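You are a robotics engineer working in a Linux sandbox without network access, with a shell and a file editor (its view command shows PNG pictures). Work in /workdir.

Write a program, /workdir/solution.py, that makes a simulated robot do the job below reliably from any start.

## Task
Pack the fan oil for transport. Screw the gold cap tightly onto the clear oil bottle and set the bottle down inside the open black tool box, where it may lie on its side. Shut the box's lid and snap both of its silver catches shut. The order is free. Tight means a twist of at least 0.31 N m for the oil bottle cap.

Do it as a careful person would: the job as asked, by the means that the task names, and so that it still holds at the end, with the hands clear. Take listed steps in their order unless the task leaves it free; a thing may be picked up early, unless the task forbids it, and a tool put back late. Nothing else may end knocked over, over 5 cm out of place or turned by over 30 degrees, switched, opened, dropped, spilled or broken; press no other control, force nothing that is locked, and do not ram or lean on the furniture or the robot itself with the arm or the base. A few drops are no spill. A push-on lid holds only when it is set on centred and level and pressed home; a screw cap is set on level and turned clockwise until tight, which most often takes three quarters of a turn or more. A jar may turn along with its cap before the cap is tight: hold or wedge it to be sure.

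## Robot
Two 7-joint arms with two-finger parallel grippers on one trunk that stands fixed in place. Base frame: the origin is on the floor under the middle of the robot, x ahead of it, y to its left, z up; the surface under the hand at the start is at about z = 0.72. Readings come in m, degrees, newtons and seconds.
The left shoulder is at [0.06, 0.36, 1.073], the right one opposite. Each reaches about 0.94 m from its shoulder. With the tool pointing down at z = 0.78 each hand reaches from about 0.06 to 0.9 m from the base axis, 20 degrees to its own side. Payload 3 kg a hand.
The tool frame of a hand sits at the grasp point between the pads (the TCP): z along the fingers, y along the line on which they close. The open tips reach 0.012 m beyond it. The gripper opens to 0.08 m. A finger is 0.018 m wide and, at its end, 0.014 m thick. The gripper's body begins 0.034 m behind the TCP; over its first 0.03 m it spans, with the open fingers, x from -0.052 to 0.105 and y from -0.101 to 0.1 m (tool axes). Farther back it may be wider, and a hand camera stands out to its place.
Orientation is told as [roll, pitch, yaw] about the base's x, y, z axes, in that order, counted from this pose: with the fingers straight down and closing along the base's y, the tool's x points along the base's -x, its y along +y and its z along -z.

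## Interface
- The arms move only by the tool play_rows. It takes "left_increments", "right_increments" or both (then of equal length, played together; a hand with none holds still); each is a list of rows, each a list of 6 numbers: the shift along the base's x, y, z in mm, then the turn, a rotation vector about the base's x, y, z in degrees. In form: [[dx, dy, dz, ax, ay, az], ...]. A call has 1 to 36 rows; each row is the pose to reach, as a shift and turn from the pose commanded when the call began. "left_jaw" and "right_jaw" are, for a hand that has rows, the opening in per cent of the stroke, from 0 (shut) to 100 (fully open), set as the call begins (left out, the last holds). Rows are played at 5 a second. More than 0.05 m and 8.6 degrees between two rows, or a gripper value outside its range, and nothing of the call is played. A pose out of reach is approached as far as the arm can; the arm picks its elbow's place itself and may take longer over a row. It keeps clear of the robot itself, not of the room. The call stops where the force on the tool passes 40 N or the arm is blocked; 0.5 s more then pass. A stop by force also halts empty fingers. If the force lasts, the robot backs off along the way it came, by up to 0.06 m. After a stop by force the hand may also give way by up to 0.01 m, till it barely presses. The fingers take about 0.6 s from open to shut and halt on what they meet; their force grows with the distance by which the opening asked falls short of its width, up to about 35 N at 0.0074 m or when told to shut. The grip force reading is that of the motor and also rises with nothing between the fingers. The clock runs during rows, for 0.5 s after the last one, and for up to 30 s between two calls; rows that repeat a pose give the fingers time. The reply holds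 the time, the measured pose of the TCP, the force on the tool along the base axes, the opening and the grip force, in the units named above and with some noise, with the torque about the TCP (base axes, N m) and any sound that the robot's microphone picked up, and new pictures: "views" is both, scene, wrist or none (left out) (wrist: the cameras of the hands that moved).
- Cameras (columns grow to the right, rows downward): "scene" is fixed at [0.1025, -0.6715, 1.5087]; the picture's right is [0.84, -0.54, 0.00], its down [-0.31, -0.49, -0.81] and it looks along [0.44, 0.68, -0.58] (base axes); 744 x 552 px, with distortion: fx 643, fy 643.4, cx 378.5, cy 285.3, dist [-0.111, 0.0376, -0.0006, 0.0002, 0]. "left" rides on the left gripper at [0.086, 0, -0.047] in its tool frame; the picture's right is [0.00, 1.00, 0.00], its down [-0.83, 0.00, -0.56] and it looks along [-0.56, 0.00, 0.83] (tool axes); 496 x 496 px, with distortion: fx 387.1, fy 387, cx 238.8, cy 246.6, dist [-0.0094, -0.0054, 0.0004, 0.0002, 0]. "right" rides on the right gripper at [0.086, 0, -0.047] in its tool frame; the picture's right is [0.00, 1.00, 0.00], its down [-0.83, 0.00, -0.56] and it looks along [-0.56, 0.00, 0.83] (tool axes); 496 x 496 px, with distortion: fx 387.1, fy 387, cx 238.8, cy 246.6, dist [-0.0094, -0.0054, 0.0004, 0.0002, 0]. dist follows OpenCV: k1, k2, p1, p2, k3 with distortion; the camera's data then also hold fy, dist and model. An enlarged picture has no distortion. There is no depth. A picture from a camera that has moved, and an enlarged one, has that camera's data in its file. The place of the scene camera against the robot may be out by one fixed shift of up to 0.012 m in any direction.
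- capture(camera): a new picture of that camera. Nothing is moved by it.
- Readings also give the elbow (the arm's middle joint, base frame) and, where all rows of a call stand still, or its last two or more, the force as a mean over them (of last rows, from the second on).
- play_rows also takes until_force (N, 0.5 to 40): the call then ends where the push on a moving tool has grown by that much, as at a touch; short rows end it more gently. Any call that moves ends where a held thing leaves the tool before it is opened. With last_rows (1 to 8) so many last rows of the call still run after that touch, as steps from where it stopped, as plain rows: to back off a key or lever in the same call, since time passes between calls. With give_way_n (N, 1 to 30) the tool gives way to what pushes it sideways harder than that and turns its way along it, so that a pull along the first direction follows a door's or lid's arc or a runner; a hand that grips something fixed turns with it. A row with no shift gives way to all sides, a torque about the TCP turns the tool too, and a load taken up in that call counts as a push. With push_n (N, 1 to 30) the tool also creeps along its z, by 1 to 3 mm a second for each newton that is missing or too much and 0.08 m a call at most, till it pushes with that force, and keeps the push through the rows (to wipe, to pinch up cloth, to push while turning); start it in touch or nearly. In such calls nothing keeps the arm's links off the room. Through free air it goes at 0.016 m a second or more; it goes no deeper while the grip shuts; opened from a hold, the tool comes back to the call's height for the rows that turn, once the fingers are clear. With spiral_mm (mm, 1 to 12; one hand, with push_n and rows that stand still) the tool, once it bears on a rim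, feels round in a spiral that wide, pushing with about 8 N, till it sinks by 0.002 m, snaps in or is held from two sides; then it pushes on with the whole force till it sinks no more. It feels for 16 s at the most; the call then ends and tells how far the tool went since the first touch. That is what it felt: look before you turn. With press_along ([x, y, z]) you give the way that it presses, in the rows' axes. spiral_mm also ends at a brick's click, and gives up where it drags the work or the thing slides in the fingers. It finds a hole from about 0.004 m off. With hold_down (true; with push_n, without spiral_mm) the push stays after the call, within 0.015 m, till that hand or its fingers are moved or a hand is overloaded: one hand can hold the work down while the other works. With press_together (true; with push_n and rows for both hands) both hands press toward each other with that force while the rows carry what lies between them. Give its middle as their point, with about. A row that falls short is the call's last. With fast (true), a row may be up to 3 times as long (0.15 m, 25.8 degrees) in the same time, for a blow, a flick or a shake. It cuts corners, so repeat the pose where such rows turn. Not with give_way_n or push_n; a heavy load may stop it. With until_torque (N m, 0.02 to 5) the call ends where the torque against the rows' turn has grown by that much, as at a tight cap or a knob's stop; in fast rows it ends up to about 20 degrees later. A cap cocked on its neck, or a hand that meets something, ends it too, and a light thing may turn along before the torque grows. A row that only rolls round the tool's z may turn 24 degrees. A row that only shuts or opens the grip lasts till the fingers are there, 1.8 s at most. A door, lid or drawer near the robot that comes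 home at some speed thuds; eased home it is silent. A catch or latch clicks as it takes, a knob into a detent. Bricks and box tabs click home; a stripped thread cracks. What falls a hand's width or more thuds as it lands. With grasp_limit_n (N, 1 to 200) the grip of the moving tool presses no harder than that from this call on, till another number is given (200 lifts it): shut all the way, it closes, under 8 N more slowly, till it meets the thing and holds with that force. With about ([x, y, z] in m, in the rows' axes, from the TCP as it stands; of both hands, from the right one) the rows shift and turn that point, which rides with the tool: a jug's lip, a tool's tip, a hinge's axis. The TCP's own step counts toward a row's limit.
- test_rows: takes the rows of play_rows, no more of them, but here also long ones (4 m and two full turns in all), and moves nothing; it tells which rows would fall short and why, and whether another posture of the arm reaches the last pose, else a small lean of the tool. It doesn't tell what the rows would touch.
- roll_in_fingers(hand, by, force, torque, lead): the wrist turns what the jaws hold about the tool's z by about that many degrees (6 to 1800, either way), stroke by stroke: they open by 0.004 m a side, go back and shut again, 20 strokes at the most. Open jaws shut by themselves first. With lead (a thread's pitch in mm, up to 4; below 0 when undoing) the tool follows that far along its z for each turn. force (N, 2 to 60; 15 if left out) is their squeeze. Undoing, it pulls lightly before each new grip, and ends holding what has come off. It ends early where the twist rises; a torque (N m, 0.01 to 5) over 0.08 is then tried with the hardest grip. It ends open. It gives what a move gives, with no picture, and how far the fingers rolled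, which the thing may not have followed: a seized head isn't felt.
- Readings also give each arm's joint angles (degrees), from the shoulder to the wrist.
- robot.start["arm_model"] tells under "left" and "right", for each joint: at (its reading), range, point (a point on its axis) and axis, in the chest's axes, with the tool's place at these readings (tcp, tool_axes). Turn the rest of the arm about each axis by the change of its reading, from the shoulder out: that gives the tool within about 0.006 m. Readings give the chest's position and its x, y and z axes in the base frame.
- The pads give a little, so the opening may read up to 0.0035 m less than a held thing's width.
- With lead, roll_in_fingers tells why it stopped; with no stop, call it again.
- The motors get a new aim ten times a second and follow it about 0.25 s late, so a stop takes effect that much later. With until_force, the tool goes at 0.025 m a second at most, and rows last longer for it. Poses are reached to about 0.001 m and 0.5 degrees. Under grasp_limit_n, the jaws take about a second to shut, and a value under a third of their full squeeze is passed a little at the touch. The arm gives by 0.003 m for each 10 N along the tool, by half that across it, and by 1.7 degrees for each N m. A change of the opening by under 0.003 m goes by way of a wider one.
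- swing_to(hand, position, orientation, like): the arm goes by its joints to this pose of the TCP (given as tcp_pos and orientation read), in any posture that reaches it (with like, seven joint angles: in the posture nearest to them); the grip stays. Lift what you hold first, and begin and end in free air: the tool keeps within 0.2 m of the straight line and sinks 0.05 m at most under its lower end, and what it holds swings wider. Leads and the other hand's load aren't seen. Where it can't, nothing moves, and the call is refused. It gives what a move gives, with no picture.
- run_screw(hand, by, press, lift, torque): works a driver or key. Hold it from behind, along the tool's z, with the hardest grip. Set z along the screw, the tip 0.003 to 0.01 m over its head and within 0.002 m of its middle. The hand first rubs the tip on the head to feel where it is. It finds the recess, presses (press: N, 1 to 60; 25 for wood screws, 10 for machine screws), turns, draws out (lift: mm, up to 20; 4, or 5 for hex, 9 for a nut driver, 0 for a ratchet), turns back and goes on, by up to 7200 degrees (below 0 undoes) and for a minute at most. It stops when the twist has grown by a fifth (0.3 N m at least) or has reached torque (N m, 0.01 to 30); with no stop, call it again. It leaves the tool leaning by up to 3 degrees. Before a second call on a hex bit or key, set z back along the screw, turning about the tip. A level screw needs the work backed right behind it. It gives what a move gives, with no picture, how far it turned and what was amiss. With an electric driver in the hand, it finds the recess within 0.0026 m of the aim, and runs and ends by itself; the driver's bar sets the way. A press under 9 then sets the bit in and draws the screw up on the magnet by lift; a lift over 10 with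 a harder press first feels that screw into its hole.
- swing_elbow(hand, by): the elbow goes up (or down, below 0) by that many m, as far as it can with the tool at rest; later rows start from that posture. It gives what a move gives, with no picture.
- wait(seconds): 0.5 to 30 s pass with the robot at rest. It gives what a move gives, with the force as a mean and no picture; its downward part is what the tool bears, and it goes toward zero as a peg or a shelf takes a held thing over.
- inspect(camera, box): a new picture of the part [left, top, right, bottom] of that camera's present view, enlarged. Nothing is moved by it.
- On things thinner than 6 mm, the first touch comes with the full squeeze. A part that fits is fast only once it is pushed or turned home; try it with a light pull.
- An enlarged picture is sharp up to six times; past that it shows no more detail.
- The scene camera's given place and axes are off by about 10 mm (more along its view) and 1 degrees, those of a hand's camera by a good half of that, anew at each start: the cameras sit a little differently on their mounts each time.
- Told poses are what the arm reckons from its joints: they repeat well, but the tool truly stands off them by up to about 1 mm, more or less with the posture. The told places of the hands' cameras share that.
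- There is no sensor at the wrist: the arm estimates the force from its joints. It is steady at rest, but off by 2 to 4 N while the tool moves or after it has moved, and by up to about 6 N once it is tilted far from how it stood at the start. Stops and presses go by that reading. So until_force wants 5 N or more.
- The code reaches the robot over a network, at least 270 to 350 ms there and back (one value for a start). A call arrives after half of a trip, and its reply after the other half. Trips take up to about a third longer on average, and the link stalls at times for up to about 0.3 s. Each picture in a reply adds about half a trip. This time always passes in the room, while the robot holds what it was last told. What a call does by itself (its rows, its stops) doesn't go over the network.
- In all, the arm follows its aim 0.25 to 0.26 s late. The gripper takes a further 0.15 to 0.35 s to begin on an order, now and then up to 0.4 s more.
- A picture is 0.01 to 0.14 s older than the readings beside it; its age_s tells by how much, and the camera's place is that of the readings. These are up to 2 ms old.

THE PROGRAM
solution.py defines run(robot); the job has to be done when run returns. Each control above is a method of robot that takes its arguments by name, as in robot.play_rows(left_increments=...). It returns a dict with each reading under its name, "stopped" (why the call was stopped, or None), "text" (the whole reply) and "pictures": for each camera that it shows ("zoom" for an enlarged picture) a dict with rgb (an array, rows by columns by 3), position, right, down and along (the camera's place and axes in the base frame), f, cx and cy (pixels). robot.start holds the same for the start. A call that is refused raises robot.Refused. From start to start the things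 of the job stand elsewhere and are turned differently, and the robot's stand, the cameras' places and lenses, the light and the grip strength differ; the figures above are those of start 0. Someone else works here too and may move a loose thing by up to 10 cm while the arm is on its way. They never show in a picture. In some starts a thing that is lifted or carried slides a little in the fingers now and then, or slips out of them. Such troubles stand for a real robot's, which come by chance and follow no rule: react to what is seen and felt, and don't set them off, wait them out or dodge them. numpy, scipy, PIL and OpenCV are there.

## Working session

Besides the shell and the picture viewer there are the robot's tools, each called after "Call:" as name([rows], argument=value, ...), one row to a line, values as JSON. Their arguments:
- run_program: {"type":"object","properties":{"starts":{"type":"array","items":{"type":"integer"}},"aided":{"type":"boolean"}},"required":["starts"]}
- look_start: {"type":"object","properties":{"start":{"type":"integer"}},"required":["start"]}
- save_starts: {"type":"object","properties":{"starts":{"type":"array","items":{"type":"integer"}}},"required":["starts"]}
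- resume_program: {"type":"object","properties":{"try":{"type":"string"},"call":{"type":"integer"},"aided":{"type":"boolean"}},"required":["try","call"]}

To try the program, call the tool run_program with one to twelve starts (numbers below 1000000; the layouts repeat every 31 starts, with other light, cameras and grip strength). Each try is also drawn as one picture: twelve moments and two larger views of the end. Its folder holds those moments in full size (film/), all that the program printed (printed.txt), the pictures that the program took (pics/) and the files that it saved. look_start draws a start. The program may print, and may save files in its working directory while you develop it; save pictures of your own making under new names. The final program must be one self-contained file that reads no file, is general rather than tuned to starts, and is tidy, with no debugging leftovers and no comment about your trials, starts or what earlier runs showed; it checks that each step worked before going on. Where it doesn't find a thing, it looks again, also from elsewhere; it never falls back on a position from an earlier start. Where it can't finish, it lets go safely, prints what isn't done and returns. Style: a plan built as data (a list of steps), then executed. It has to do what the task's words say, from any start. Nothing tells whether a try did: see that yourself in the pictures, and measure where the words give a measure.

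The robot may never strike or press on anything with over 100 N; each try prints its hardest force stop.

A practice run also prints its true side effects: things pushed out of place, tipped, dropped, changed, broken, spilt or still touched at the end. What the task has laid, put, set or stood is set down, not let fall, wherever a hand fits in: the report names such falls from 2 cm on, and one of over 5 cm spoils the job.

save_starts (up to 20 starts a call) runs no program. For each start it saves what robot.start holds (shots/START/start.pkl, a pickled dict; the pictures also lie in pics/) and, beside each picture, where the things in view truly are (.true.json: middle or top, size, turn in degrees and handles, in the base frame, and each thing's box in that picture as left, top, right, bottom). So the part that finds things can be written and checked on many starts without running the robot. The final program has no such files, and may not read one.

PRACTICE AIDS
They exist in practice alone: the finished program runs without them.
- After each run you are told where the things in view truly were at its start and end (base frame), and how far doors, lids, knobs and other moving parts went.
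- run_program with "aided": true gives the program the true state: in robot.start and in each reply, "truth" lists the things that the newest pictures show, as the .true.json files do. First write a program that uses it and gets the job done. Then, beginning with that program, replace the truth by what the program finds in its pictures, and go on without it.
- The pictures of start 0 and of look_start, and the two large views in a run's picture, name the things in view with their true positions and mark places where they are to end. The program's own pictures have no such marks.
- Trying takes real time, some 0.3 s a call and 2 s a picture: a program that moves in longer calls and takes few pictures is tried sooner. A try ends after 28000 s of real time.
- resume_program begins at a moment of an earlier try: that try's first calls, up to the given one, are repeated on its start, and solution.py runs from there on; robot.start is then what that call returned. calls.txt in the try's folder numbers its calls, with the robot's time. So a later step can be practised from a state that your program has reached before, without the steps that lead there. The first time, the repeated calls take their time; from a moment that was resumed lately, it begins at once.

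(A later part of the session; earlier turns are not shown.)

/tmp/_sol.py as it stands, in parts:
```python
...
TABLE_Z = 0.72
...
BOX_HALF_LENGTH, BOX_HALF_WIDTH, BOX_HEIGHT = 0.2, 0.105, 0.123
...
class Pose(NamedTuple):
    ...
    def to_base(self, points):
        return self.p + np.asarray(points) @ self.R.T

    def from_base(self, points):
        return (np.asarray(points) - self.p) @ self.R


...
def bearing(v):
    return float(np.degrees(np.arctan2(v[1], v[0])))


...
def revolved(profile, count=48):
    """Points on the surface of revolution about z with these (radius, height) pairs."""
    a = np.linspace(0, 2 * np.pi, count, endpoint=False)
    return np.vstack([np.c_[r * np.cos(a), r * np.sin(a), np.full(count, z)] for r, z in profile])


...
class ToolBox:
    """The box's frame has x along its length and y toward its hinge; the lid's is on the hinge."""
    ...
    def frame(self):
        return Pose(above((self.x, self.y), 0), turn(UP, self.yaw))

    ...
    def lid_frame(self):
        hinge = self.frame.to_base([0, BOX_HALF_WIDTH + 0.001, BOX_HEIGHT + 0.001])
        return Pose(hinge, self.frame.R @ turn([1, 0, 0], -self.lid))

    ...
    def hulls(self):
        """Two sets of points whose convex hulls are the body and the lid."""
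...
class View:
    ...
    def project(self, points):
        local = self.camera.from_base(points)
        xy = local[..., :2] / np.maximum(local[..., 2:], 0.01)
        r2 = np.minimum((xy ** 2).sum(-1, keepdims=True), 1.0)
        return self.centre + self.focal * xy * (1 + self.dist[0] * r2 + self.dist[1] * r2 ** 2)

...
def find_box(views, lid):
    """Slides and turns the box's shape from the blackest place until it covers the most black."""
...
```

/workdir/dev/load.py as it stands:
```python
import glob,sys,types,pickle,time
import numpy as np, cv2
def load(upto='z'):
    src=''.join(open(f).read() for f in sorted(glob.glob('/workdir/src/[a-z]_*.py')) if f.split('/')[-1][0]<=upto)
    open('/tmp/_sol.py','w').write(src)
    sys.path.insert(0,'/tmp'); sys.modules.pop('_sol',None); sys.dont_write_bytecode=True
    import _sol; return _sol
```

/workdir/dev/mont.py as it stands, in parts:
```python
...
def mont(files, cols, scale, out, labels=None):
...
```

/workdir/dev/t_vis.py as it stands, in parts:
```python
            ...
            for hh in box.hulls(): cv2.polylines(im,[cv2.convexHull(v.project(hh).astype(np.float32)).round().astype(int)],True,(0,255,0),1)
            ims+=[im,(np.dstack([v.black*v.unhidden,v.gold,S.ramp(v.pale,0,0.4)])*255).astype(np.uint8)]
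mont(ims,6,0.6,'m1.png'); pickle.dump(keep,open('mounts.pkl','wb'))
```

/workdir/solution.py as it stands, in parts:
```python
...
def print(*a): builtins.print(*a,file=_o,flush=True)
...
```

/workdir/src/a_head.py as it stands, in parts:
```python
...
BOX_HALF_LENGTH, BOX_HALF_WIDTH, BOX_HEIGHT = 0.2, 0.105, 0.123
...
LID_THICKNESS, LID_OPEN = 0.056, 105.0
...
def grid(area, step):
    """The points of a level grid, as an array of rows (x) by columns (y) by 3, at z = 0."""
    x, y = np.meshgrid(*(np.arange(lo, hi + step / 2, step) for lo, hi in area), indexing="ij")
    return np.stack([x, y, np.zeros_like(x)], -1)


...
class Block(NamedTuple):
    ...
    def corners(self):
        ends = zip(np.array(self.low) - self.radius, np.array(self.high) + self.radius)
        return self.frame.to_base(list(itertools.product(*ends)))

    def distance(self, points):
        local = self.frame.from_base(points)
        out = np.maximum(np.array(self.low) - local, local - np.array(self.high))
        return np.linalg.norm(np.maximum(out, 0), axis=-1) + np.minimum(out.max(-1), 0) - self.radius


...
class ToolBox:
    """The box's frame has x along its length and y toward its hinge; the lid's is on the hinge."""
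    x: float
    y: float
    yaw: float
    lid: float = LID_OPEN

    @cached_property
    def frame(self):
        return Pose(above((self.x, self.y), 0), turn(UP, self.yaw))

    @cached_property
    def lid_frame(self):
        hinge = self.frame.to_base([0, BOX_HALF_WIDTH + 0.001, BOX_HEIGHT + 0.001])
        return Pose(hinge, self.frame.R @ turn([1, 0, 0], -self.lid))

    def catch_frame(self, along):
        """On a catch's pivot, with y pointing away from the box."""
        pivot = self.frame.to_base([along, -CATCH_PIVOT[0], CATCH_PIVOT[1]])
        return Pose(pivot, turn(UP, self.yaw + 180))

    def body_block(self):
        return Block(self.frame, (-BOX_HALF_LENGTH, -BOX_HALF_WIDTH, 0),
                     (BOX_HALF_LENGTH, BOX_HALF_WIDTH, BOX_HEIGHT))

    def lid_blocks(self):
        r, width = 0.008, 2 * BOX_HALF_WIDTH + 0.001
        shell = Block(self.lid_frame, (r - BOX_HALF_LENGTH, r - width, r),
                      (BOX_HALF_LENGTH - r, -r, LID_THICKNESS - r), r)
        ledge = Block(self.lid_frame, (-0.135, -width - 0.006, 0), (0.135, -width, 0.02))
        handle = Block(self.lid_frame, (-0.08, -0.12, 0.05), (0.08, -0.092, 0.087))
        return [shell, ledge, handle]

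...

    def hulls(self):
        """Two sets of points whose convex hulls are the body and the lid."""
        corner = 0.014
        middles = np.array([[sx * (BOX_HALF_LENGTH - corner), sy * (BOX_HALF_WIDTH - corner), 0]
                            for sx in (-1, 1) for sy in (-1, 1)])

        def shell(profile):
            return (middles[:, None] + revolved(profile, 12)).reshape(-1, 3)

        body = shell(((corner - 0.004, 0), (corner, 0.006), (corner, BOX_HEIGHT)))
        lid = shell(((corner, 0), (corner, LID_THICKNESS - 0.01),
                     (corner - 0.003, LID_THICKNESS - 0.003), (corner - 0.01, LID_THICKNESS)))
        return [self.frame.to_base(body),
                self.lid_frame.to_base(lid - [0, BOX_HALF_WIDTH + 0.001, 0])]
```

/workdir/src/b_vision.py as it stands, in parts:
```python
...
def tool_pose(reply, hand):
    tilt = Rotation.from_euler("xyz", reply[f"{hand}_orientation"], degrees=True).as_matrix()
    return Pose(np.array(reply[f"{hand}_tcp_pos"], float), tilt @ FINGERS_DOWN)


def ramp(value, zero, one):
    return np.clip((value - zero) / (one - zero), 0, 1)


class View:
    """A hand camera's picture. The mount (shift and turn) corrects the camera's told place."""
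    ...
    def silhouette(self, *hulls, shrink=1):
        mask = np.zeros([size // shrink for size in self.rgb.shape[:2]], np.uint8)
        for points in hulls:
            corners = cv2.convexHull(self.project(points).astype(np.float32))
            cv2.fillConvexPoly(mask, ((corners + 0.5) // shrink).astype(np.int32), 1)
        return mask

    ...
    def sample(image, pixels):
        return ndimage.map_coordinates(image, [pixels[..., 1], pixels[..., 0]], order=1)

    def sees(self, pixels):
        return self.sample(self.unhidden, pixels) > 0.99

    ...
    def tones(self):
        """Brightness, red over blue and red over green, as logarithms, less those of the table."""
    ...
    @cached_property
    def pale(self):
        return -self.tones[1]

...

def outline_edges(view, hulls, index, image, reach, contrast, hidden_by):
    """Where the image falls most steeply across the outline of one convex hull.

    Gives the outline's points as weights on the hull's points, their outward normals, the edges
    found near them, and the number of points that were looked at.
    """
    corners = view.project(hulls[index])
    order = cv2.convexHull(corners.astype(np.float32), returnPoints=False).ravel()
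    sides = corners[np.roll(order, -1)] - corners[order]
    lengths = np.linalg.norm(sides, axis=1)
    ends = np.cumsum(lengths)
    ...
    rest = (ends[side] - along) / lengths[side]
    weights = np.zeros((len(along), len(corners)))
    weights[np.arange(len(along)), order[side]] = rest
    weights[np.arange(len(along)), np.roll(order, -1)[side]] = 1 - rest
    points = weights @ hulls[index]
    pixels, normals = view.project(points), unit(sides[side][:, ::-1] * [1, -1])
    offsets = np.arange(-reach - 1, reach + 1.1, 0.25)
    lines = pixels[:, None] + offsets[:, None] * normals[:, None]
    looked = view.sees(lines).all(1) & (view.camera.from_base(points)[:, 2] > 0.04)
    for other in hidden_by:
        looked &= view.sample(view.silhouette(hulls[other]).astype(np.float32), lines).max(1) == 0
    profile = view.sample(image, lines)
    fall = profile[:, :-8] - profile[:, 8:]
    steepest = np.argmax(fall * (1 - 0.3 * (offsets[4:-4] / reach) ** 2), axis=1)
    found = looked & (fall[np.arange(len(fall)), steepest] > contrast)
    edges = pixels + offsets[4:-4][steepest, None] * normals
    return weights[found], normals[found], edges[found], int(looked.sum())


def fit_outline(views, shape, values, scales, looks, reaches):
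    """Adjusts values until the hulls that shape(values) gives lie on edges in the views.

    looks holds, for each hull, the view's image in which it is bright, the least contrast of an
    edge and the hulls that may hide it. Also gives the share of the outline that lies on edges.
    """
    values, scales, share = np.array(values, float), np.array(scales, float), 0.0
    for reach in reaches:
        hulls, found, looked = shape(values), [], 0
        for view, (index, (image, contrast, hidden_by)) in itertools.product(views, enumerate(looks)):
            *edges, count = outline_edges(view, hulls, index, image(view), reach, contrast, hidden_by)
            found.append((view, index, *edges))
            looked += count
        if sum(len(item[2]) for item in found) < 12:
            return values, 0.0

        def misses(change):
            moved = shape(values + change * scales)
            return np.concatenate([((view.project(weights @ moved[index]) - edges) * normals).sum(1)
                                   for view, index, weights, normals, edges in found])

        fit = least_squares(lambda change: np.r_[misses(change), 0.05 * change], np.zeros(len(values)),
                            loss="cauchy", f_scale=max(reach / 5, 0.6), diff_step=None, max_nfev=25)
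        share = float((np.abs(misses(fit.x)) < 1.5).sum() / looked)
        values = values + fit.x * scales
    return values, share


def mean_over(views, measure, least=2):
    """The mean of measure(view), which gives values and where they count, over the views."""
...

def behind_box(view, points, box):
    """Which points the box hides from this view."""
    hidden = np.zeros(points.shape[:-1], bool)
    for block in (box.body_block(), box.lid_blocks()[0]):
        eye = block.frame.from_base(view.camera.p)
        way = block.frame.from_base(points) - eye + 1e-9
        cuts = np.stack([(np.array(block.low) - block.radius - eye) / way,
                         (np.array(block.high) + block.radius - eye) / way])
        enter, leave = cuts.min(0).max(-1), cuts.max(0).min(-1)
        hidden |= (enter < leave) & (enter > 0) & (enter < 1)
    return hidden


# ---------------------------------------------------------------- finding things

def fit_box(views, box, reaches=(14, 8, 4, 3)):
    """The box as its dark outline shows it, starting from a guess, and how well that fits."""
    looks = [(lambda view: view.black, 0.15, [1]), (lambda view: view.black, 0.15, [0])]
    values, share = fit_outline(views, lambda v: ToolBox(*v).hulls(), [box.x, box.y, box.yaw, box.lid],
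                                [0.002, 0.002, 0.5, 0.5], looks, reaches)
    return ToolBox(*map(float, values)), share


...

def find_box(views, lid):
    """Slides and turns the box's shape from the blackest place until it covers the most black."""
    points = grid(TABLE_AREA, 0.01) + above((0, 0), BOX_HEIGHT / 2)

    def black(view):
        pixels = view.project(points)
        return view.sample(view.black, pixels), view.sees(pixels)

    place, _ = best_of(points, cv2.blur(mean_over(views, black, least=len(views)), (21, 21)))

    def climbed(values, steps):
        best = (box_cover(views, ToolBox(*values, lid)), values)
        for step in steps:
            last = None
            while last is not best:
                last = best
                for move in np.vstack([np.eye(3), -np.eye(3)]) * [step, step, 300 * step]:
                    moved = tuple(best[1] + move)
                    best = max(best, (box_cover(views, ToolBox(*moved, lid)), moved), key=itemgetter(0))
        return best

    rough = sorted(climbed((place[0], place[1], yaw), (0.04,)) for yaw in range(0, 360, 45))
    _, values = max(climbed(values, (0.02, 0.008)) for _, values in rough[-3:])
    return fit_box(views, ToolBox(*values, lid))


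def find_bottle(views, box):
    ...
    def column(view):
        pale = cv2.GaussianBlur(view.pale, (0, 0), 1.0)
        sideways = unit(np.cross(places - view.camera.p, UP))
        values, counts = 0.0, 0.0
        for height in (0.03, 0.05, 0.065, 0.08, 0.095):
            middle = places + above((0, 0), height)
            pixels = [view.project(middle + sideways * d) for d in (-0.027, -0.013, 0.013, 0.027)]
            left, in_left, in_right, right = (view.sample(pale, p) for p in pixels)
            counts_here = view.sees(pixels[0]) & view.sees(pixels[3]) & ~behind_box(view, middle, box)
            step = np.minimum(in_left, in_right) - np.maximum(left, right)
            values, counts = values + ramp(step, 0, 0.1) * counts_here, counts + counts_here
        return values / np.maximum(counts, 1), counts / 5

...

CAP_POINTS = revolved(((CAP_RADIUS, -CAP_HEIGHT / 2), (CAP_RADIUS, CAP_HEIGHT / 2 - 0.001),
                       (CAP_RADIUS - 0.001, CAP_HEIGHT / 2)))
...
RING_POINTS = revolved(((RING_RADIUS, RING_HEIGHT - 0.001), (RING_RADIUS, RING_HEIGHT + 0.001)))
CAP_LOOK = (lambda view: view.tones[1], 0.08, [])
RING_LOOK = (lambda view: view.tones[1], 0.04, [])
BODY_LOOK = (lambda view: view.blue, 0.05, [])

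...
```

View /workdir/dev/m1.png

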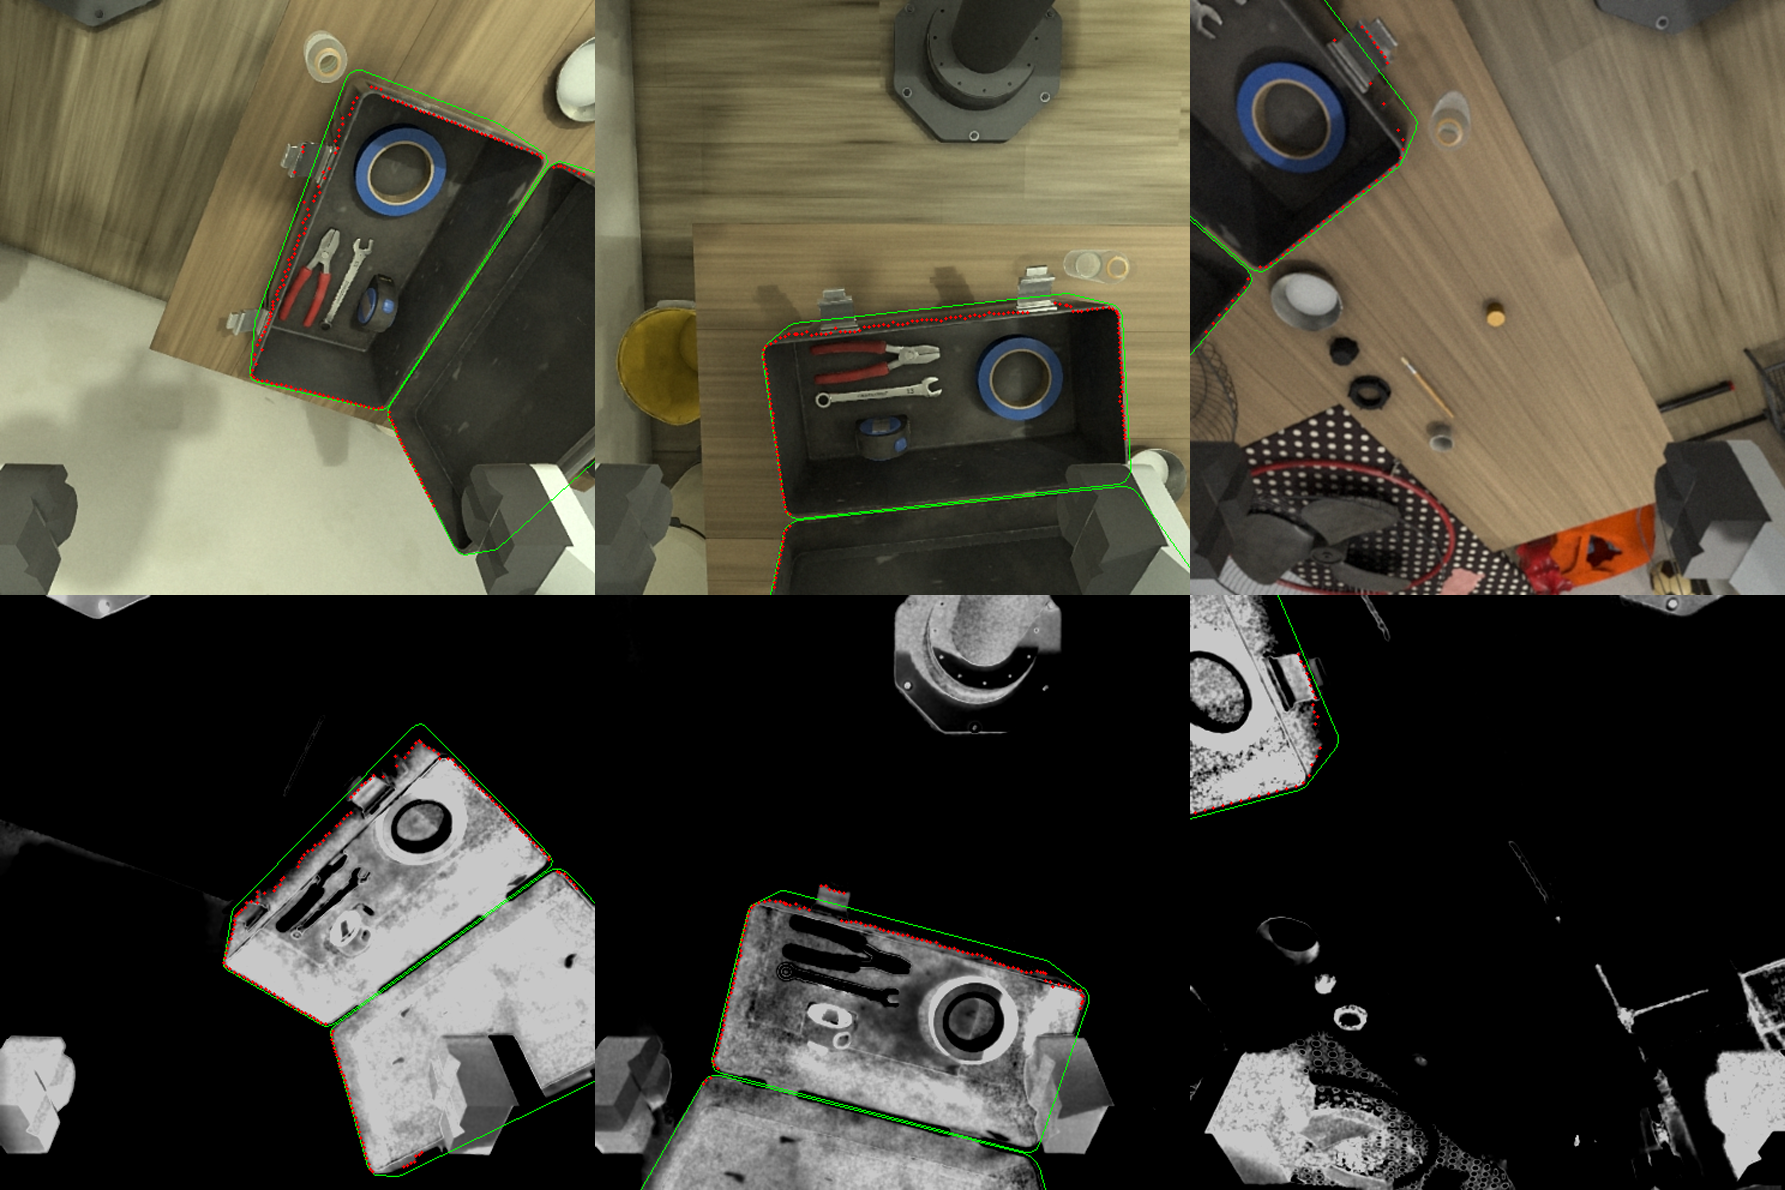

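```bash
cd /workdir && python3 - <<'E'
s=open('src/b_vision.py').read()
s=s.replace('''def outline_edges(view, hulls, index, image, reach, contrast, hidden_by):
    """Where the image falls most steeply across the outline of one convex hull.
''','''class Look(NamedTuple):
    """How a convex part shows in a view."""
    image: str                  # the view's image in which the part is bright
    contrast: float             # the least fall of that image at an edge
    hidden_by: tuple = ()       # the other parts that may hide its outline
    lowest: float = -1.0        # the height over the table from which its outline counts


def outline_edges(view, hulls, index, look, reach):
    """Where the look's image falls most steeply across the outline of one convex hull.
''')
s=s.replace('''    looked = view.sees(lines).all(1) & (view.camera.from_base(points)[:, 2] > 0.04)
    for other in hidden_by:''','''    looked = (view.sees(lines).all(1) & (view.camera.from_base(points)[:, 2] > 0.04)
              & (points[:, 2] > TABLE_Z + look.lowest))
    for other in look.hidden_by:''')
s=s.replace("view.sample(image, lines)","view.sample(getattr(view, look.image), lines)").replace("steepest] > contrast","steepest] > look.contrast")
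s=s.replace('''    looks holds, for each hull, the view's image in which it is bright, the least contrast of an
    edge and the hulls that may hide it. Also gives the share of the outline that lies on edges.
''','''    There is one look for each hull. Also gives the share of the outline that lies on edges.
''')
s=s.replace('''        for view, (index, (image, contrast, hidden_by)) in itertools.product(views, enumerate(looks)):
            *edges, count = outline_edges(view, hulls, index, image(view), reach, contrast, hidden_by)''','''        for view, (index, look) in itertools.product(views, enumerate(looks)):
            *edges, count = outline_edges(view, hulls, index, look, reach)''')
s=s.replace('''    looks = [(lambda view: view.black, 0.15, [1]), (lambda view: view.black, 0.15, [0])]''','''    looks = [Look("black", 0.15, (1,), BOX_HEIGHT - 0.01), Look("black", 0.15, (0,))]''')
s=s.replace('''CAP_LOOK = (lambda view: view.tones[1], 0.08, [])
RING_LOOK = (lambda view: view.tones[1], 0.04, [])
BODY_LOOK = (lambda view: view.blue, 0.05, [])''','''CAP_LOOK, RING_LOOK, BODY_LOOK = Look("warm", 0.08), Look("warm", 0.04), Look("blue", 0.05)''')
s=s.replace('''    def pale(self):
        return -self.tones[1]''','''    def warm(self):
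        return self.tones[1]''').replace("cv2.GaussianBlur(view.pale,","cv2.GaussianBlur(-view.warm,")
open('src/b_vision.py','w').write(s)
E
cd dev; sed -i 's/S.ramp(v.pale/S.ramp(-v.warm/' t_vis.py; python3 t_vis.py | cut -c1-40; cat > v2.py <<'E'
from load import *; S=load('b')
keep=pickle.load(open('mounts.pkl','rb'))
for s in (2,5,12,19,22,24,25,27):
    log=pickle.load(open(f'../runs/009_start{s}/log.pkl','rb'))
    T={}
    for r in log:
        for t in r['truth']: T.setdefault(t['name'],{}).update(t)
    V={h:[S.View(r['pictures'][h],S.tool_pose(r,h),r[h+'_width'],keep[s,h]) for r in log if h in r['pictures']] for h in S.HANDS}
    tb=T['tool box']; ax=np.array(T['left tool box catch']['pivot'])-T['right tool box catch']['pivot']
    def shape(v):
        S.BOX_HALF_LENGTH,S.BOX_HALF_WIDTH,S.BOX_HEIGHT=v[4:7]
        return S.ToolBox(*v[:4]).hulls()
    looks = [S.Look("black", 0.15, (1,), 0.11), S.Look("black", 0.15, (0,))]
    v0=np.array([*tb['top'][:2],S.bearing(-ax),105,.2,.105,.123])
    v,sh=S.fit_outline(V['right']+V['left'][:5],shape,v0,[.002,.002,.5,.5,.002,.002,.002],looks,(6,4,3))
    print(s,((v-v0)*[1000,1000,1,1,1000,1000,1000]).round(1),round(sh,2))
E
python3 v2.py
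```

```text
2 box [-3.8  1. ] 0.27 104.1 0.71 bottle
5 box [-13.4   3.1] 0.2 108.2 0.4 bottle
12 box [ 3.  -2.1] 0.13 102.4 0.49 bottl
19 box [-2.4 -3.4] -0.07 104.1 0.68 bott
22 box [5.2 1.6] -1.01 105.3 0.35 bottle
24 box [4.2 0.6] 0.35 104.7 0.35 bottle 
25 box [-7.6 -2.5] 1.48 105.0 0.43 bottl
27 box [4.6 2.1] 0.09 101.0 0.43 bottle 
2 [-2.1 -0.6  0.1 -0.6 -1.8 -0.6 -2. ] 0.91
5 [ 2.7 -0.9  0.1 -0.9 -2.9 -2.6 -1.9] 0.62
12 [ 0.9  1.1  0.2 -0.4 -2.9 -2.1 -2.3] 0.8
19 [-1.4 -1.   0.1 -0.1 -1.8 -1.1 -1.5] 0.86
22 [-1.3 -2.   0.5 -0.8 -5.4 -2.5 -0.6] 0.56
24 [ 0.3  2.4  0.1  0.8 -4.3 -3.4  1.8] 0.73
25 [-0.9 -1.6  0.1  0.4 -3.1 -3.  -0.3] 0.75
27 [ 0.1 -0.9  0.2  0.6 -4.7 -4.3  2. ] 0.65
```

```bash
cd /workdir/dev && cat > common.py <<'E'
from load import *; S=load('b'); from mont import mont
keep=pickle.load(open('mounts.pkl','rb'))
def case(s):
    log=pickle.load(open(f'../runs/009_start{s}/log.pkl','rb'))
    T={}
    for r in log:
        for t in r['truth']: T.setdefault(t['name'],{}).update(t)
    V={h:[S.View(r['pictures'][h],S.tool_pose(r,h),r[h+'_width'],keep[s,h]) for r in log if h in r['pictures']] for h in S.HANDS}
    tb=T['tool box']; ax=np.array(T['left tool box catch']['pivot'])-T['right tool box catch']['pivot']
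    return V,T,S.ToolBox(*tb['top'][:2],S.bearing(-ax))
def crop(v,p,hulls,r=40,k=5,img=None):
    c=v.project(np.array(p)); M=np.array([[k,0,r*k-c[0]*k],[0,k,r*k-c[1]*k]])
    im=cv2.warpAffine(v.rgb[:,:,::-1] if img is None else img,M,(2*r*k,2*r*k),flags=cv2.INTER_CUBIC)
    for hh in hulls:
        q=(v.project(hh)-c)*k+r*k
        cv2.polylines(im,[cv2.convexHull(q.astype(np.float32)).round().astype(int)],True,(0,255,0),1)
    return im
E
cat > v1.py <<'E'
from common import *
ims=[]
for s in (22,27):
    V,T,box=case(s)
    for v,p in ((V['right'][2],[.2,.105,.123]),(V['right'][2],[-.2,-.105,.123]),(V['right'][1],[-.2,.105,.123]),(V['right'][4],[.2,.105,.123])):
        ims.append(crop(v,box.frame.to_base(p),box.hulls()))
mont(ims,4,1,'m1.png')
E
python3 v1.py
```

```text
(no output)
```

View /workdir/dev/m1.png

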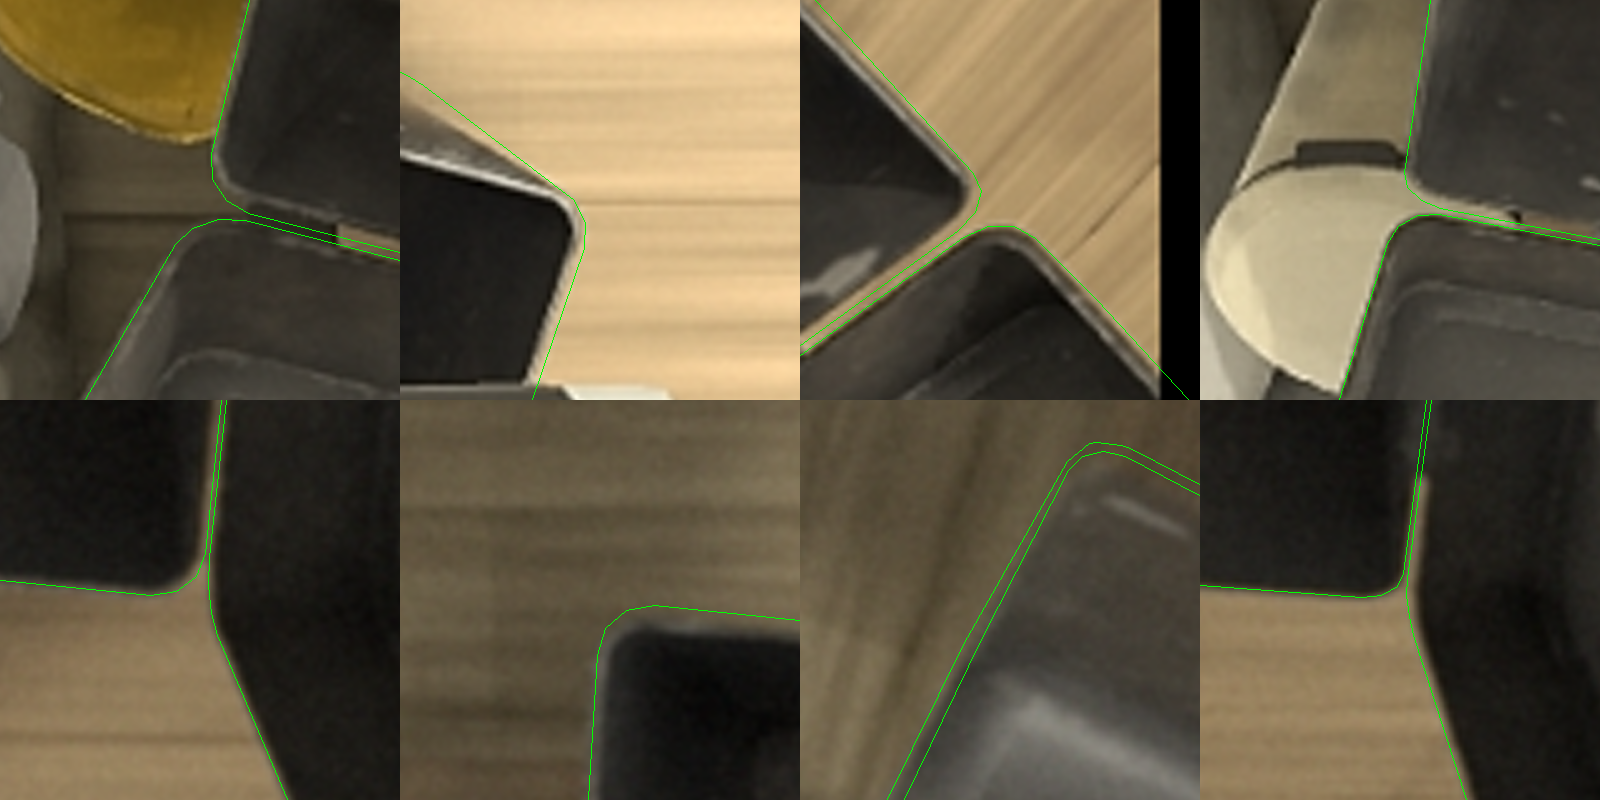

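```bash
cd /workdir/dev && cat > v2.py <<'E'
from common import *
from functools import cached_property
S.View.dark=property(lambda v:-v.tones[0])
S.View.darkl=property(lambda v:-np.exp(v.tones[0]*0.5)*2)
S.View.mix=property(lambda v:-np.exp(v.tones[0]*0.5)*2-v.tones[1])
def hulls(b,sh):
    c=0.010
    mid=np.array([[sx*(.2-sh-c),sy*(.105-sh-c),0] for sx in(-1,1) for sy in (-1,1)])
    shell=lambda pr:(mid[:,None]+S.revolved(pr,12)).reshape(-1,3)
    return [b.frame.to_base(shell(((c,.122),))),b.lid_frame.to_base(shell(((c,0.001),(c,.046),(c-.003,.052),(c-.009,.055)))-[0,.106,0])]
C={s:case(s) for s in (2,5,12,19,22,24,25,27)}
G={}
for s,(V,T,box) in C.items():
    fb=S.fit_box; S.fit_box=lambda v,b:(b,0); G[s]=S.find_box(V['right']+V['left'][:5],105.)[0]; S.fit_box=fb
    print(s,np.round([(G[s].x-box.x)*1000,(G[s].y-box.y)*1000,(G[s].yaw-box.yaw+180)%360-180],1))
for img in ('black','darkl','mix'):
  for shr in (0.002,0.003):
    R=[]
    for s,(V,T,box) in C.items():
        looks = [S.Look(img, 0.15, (1,)), S.Look(img, 0.15, (0,))]
        v0=np.array([box.x,box.y,box.yaw,105]); g=G[s]
        v,sh=S.fit_outline(V['right']+V['left'][:5],lambda v:hulls(S.ToolBox(*v),shr),[g.x,g.y,g.yaw,105],[.002,.002,.5,.5],looks,(14,8,8,4,3))
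        d=(v-v0)*[1000,1000,1,1]; d[2]=(d[2]+180)%360-180
        R.append([*d,sh])
    R=np.array(R); print(img,shr,'rms',np.sqrt((R**2).mean(0)).round(2),'max',abs(R).max(0).round(2),'min share',R[:,4].min().round(2))
E
python3 v2.py
```

```text
2 [-3.  -3.  -0.6]
5 [ 10. -10.  -0.]
12 [ 2.  3. -3.]
19 [-2.  -4.  -0.7]
22 [ 23.  -11.    0.5]
24 [ 9.  -3.   0.7]
25 [21.  -8.  -0.7]
27 [  5.  -10.   -0.5]
black 0.002 rms [7.36 2.43 0.18 2.83 0.62] max [20.4   6.38  0.43  7.24  0.85] min share 0.28
black 0.003 rms [6.79 2.2  0.18 2.72 0.65] max [19.1   5.57  0.38  7.16  0.8 ] min share 0.23
darkl 0.002 rms [2.03 1.42 0.22 1.92 0.68] max [3.05 2.33 0.49 3.9  0.78] min share 0.59
darkl 0.003 rms [1.29 0.89 0.2  1.37 0.73] max [2.57 1.22 0.38 2.12 0.83] min share 0.66
mix 0.002 rms [1.87 1.34 0.21 2.08 0.71] max [2.77 2.39 0.46 3.9  0.81] min share 0.61
mix 0.003 rms [5.81 2.15 0.19 6.39 0.74] max [16.09  5.6   0.37 17.77  0.85] min share 0.37
```

```bash
cd /workdir/dev && cat > layouts.py <<'E'
import json,glob,numpy as np,pickle
L={}
for s in range(31):
    T={}
    for f in glob.glob(f'/workdir/shots/{s}/pics/*.true.json')+glob.glob(f'/workdir/shots/{s+31}/pics/*.true.json'):
        t=json.load(open(f)); t=t.get('things',t) if isinstance(t,dict) else t
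        for x in t: T.setdefault(x['name'],{}).update(x)
    L[s]=T
if __name__=='__main__':
    print(L[0].keys())
    for s,T in L.items():
        b=T.get('tool box',{}); c=b.get('top',b.get('centre'))
        if c is None: print(s,list(T)); continue
        yaw=np.radians(b['yaw']); out=np.array([np.sin(yaw),-np.cos(yaw)]); al=np.array([np.cos(yaw),np.sin(yaw)])
        d=[min(np.linalg.norm(c[:2]+out*0.17+al*a-np.array([.06,y])) for y in(.36,-.36)) for a in(-.112,.112)]
        print(s,c[:2],b['yaw'],np.round(d,2),T.get('oil bottle',{}).get('centre',[0,0])[:2],T.get('oil bottle cap',{}).get('centre',[0,0])[:2])
E
python3 layouts.py; cat tab.py; ls ../shots/0 ../shots/0/pics
```

```text
dict_keys(['oil bottle', 'tool box', 'tool box lid', 'right tool box catch', 'left tool box catch'])
0 [0.593, -0.162] -82.0 [0.45 0.39] [0.566, 0.371] [0, 0]
1 [0.636, -0.328] -58.0 [0.37 0.51] [0.512, 0.01] [0, 0]
2 [0.483, -0.215] 97.0 [0.61 0.64] [0.585, 0.072] [0, 0]
3 [0.652, -0.265] -147.0 [0.66 0.44] [0.713, 0.07] [0, 0]
4 [0.558, -0.098] 103.0 [0.71 0.71] [0.496, 0.191] [0, 0]
5 [0.642, -0.246] -94.0 [0.48 0.4 ] [0.511, 0.268] [0, 0]
6 [0.614, -0.253] 83.0 [0.71 0.76] [0.659, 0.203] [0, 0]
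7 [0.658, -0.302] 97.0 [0.78 0.78] [0.615, 0.125] [0, 0]
8 [0.647, -0.231] -77.0 [0.44 0.45] [0.603, 0.344] [0, 0]
9 [0.653, -0.195] -66.0 [0.44 0.48] [0.626, 0.224] [0, 0]
10 [0.569, -0.231] 82.0 [0.66 0.73] [0.518, 0.043] [0, 0]
11 [0.609, -0.225] -83.0 [0.43 0.39] [0.502, 0.245] [0, 0]
12 [0.566, -0.095] 175.0 [0.7  0.49] [0.455, 0.194] [0, 0]
13 [0.574, -0.28] 74.0 [0.65 0.72] [0.498, 0.189] [0, 0]
14 [0.628, -0.354] -115.0 [0.49 0.37] [0.543, 0.184] [0, 0]
15 [0.553, -0.176] 132.0 [0.73 0.64] [0.549, 0.156] [0, 0]
16 [0.521, -0.186] 74.0 [0.59 0.7 ] [0.487, 0.408] [0, 0]
17 [0.662, -0.329] -68.0 [0.41 0.51] [0.55, 0.129] [0, 0]
18 [0.588, -0.278] -72.0 [0.36 0.41] [0.648, 0.157] [0, 0]
19 [0.504, -0.184] 106.0 [0.65 0.66] [0.571, 0.314] [0, 0]
20 [0.661, -0.326] 135.0 [0.8  0.68] [0.517, 0.299] [0, 0]
21 [0.515, -0.267] -113.0 [0.43 0.26] [0.592, 0.189] [0, 0]
22 [0.729, -0.237] -106.0 [0.6  0.48] [0.608, 0.041] [0, 0]
23 [0.592, -0.224] 143.0 [0.75 0.64] [0.624, 0.084] [0, 0]
24 [0.621, -0.263] -77.0 [0.41 0.42] [0.615, 0.101] [0, 0]
25 [0.697, -0.18] -83.0 [0.53 0.48] [0.532, 0.008] [0, 0]
26 [0.647, -0.234] -114.0 [0.56 0.4 ] [0.542, 0.073] [0, 0]
27 [0.615, -0.36] -5.0 [0.46 0.68] [0.505, -0.017] [0, 0]
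28 [0.564, -0.328] 171.0 [0.67 0.47] [0.474, -0.088] [0, 0]
29 [0.605, -0.313] -107.0 [0.46 0.35] [0.545, 0.034] [0, 0]
30 [0.655, -0.278] -103.0 [0.51 0.4 ] [0.626, 0.211] [0, 0]
import json,pickle,numpy as np,os,sys
def truth(i):
    T={}
    for c in ['scene','left','right']:
        for t in json.load(open(f'/workdir/shots/{i}/pics/000_{c}.true.json'))['things']:
            T.setdefault(t['name'],{}).update(t)
    return T
if __name__=='__main__':
  for i in sorted(map(int,os.listdir('/workdir/shots'))):
    if i<15: continue
    T=truth(i); s=pickle.load(open(f'/workdir/shots/{i}/start.pkl','rb'))
    b=T.get('oil bottle',{}); x=T['tool box']; l=T['tool box lid']
    print(i,'bot',b.get('centre'),'box',x.get('top',x.get('centre')),x['yaw'],'cam',s['pictures']['scene']['position'].round(2),'L',np.round(s['left_tcp_pos'],2),'R',np.round(s['right_tcp_pos'],2),[n for n in T if n not in ('oil bottle','tool box','tool box lid','right tool box catch','left tool box catch')])
../shots/0:
pics
start.pkl

../shots/0/pics:
000_left.json
000_left.png
000_left.true.json
000_right.json
000_right.png
000_right.true.json
000_scene.json
000_scene.png
000_scene.true.json
```

```bash
cd /workdir && python3 - <<'E'
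s=open('src/a_head.py').read()
a=s.index('    def hulls(self):')
s=s[:a]+'''    def hulls(self):
        """Two sets of points whose convex hulls are the dark of the box's opening and of its lid."""
        return [self.frame.to_base(OPENING_POINTS), self.lid_frame.to_base(LID_POINTS)]


def box_shell(profile, corner=0.013):
    """Points round the box's plan whose corners have these (radius, height) pairs."""
    middles = np.array([[sx * (BOX_HALF_LENGTH - corner), sy * (BOX_HALF_WIDTH - corner), 0]
                        for sx in (-1, 1) for sy in (-1, 1)])
    return (middles[:, None] + revolved(profile, 8)).reshape(-1, 3)


OPENING_POINTS = box_shell(((0.01, BOX_HEIGHT - 0.001),))
LID_POINTS = box_shell(((0.01, 0.001), (0.01, LID_THICKNESS - 0.01), (0.007, LID_THICKNESS - 0.004),
                        (0.001, LID_THICKNESS - 0.001))) - [0, BOX_HALF_WIDTH + 0.001, 0]


'''
open('src/a_head.py','w').write(s)
s=open('src/b_vision.py').read()
a=s.index('def fit_box'); b=s.index('def find_box')
s=s[:a]+'''def fit_box(views, box, reaches=(14, 8, 8, 4, 3)):
    """The box as its dark outline shows it, starting from a guess, and how well that fits."""
    values, share = fit_outline(views, lambda v: ToolBox(*v, box.lid).hulls(), [box.x, box.y, box.yaw],
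                                [0.002, 0.002, 0.5], [Look("dark", 0.15, (1,)), Look("dark", 0.15, (0,))],
                                reaches)
    return ToolBox(*map(float, values), box.lid), share


def box_cover(views, box):
    """How much black the box's upper part covers in the views, less what else it covers."""
    upper_half = box.body_block()._replace(low=(-BOX_HALF_LENGTH, -BOX_HALF_WIDTH, BOX_HEIGHT / 2))
    hulls = [upper_half.corners(), box.lid_blocks()[0].corners()]
    return sum(float((view.black_gain * view.silhouette(*hulls, shrink=4)).sum()) for view in views)


'''+s[b:]
s=s.replace('''    lowest: float = -1.0        # the height over the table from which its outline counts
''','').replace('''    looked = (view.sees(lines).all(1) & (view.camera.from_base(points)[:, 2] > 0.04)
              & (points[:, 2] > TABLE_Z + look.lowest))''','''    looked = view.sees(lines).all(1) & (view.camera.from_base(points)[:, 2] > 0.04)''')
s=s.replace('''    @cached_property
    def black(self):''','''    @cached_property
    def dark(self):
        return -2 * np.exp(self.tones[0] / 2)

    @cached_property
    def black(self):''')
a=s.index('def behind_box'); b=s.index('# ---------------------------------------------------------------- finding')
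s=s[:a]+'''def behind(blocks, eye, points):
    """Which points the blocks hide from the eye."""
    hidden = np.zeros(np.shape(points)[:-1], bool)
    for block in blocks:
        start = block.frame.from_base(eye)
        way = block.frame.from_base(points) - start + 1e-9
        cuts = np.stack([(np.array(block.low) - block.radius - start) / way,
                         (np.array(block.high) + block.radius - start) / way])
        enter, leave = cuts.min(0).max(-1), cuts.max(0).min(-1)
        hidden |= (enter < leave) & (enter > 0) & (enter < 1)
    return hidden


def behind_box(view, points, box):
    """Which points the box hides from this view; those inside it show through its opening."""
    body, lid = box.body_block(), box.lid_blocks()[0]
    rise = view.camera.p - points
    at_rim = points + rise * (TABLE_Z + BOX_HEIGHT - 0.006 - points[..., 2:]) / rise[..., 2:]
    through_opening = (body.distance(points) < 0) & (body.distance(at_rim) < -0.005)
    return behind([lid], view.camera.p, points) | behind([body], view.camera.p, points) & ~through_opening


'''+s[b:]
s=s.replace('''CAP_POINTS =''','''def free_room(views, box, points, step):
    """For a grid on a surface, how far each point is from anything that looks unlike that surface."""
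    def unlike(view):
        pixels = view.project(points)
        seen = view.sees(pixels) & ~behind_box(view, points, box)
        if seen.sum() < 100:
            return 0.0, np.zeros_like(seen)
        tones = np.stack([view.sample(cv2.blur(tone, (3, 3)), pixels) for tone in view.tones], -1)
        off = np.abs(tones - np.median(tones[seen], axis=0)) / [0.8, 0.25, 0.15]
        return ramp(off.max(-1), 1.4, 0.6), seen

    plain = mean_over(views, unlike) > 0.6
    return ndimage.distance_transform_edt(np.pad(plain, 1))[1:-1, 1:-1] * step


CAP_POINTS =''',1).replace("def unlike(view):\n        pixels","def alike(view):\n        pixels").replace("mean_over(views, unlike)","mean_over(views, alike)")
open('src/b_vision.py','w').write(s)
E
cd dev; cat > v1.py <<'E'
from common import *
ims=[];im2=[]
for s in (2,5,12,19,22,24,25,27):
    V,T,tb=case(s); views=V['right']+V['left'][:5]
    box,sh=S.find_box(views,105.); print(s,np.round([(box.x-tb.x)*1000,(box.y-tb.y)*1000,(box.yaw-tb.yaw+180)%360-180,sh],2))
    P=box.frame.to_base(S.grid(((-.19,.19),(-.095,.095)),0.004)+[0,0,0.008])
    f=S.free_room(views,box,P,0.004)
    ims.append(cv2.resize(cv2.applyColorMap((np.clip(f/0.05,0,1)*255).astype(np.uint8),cv2.COLORMAP_JET)*(f>0)[...,None].astype(np.uint8),None,fx=4,fy=4,interpolation=0))
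    P=S.grid(((.3,.95),(-.2,.5)),0.006)+[0,0,0.725]
    f=S.free_room(views,box,P,0.006)
    im2.append(cv2.resize(cv2.applyColorMap((np.clip(f/0.1,0,1)*255).astype(np.uint8),cv2.COLORMAP_JET)*(f>0)[...,None].astype(np.uint8),None,fx=1.8,fy=1.8,interpolation=0))
mont(ims+im2,8,1,'m1.png')
E
python3 v1.py
```

```text
2 [-0.47  0.04 -0.04  0.79]
5 [ 1.32  0.82 -0.21  0.72]
12 [1.46 1.21 0.25 0.6 ]
19 [-0.64 -0.46 -0.    0.74]
22 [ 0.04 -1.04 -0.08  0.66]
24 [ 0.45  0.83 -0.11  0.7 ]
25 [-0.51 -1.26 -0.36  0.74]
27 [ 2.11 -2.52  0.57  0.55]
```

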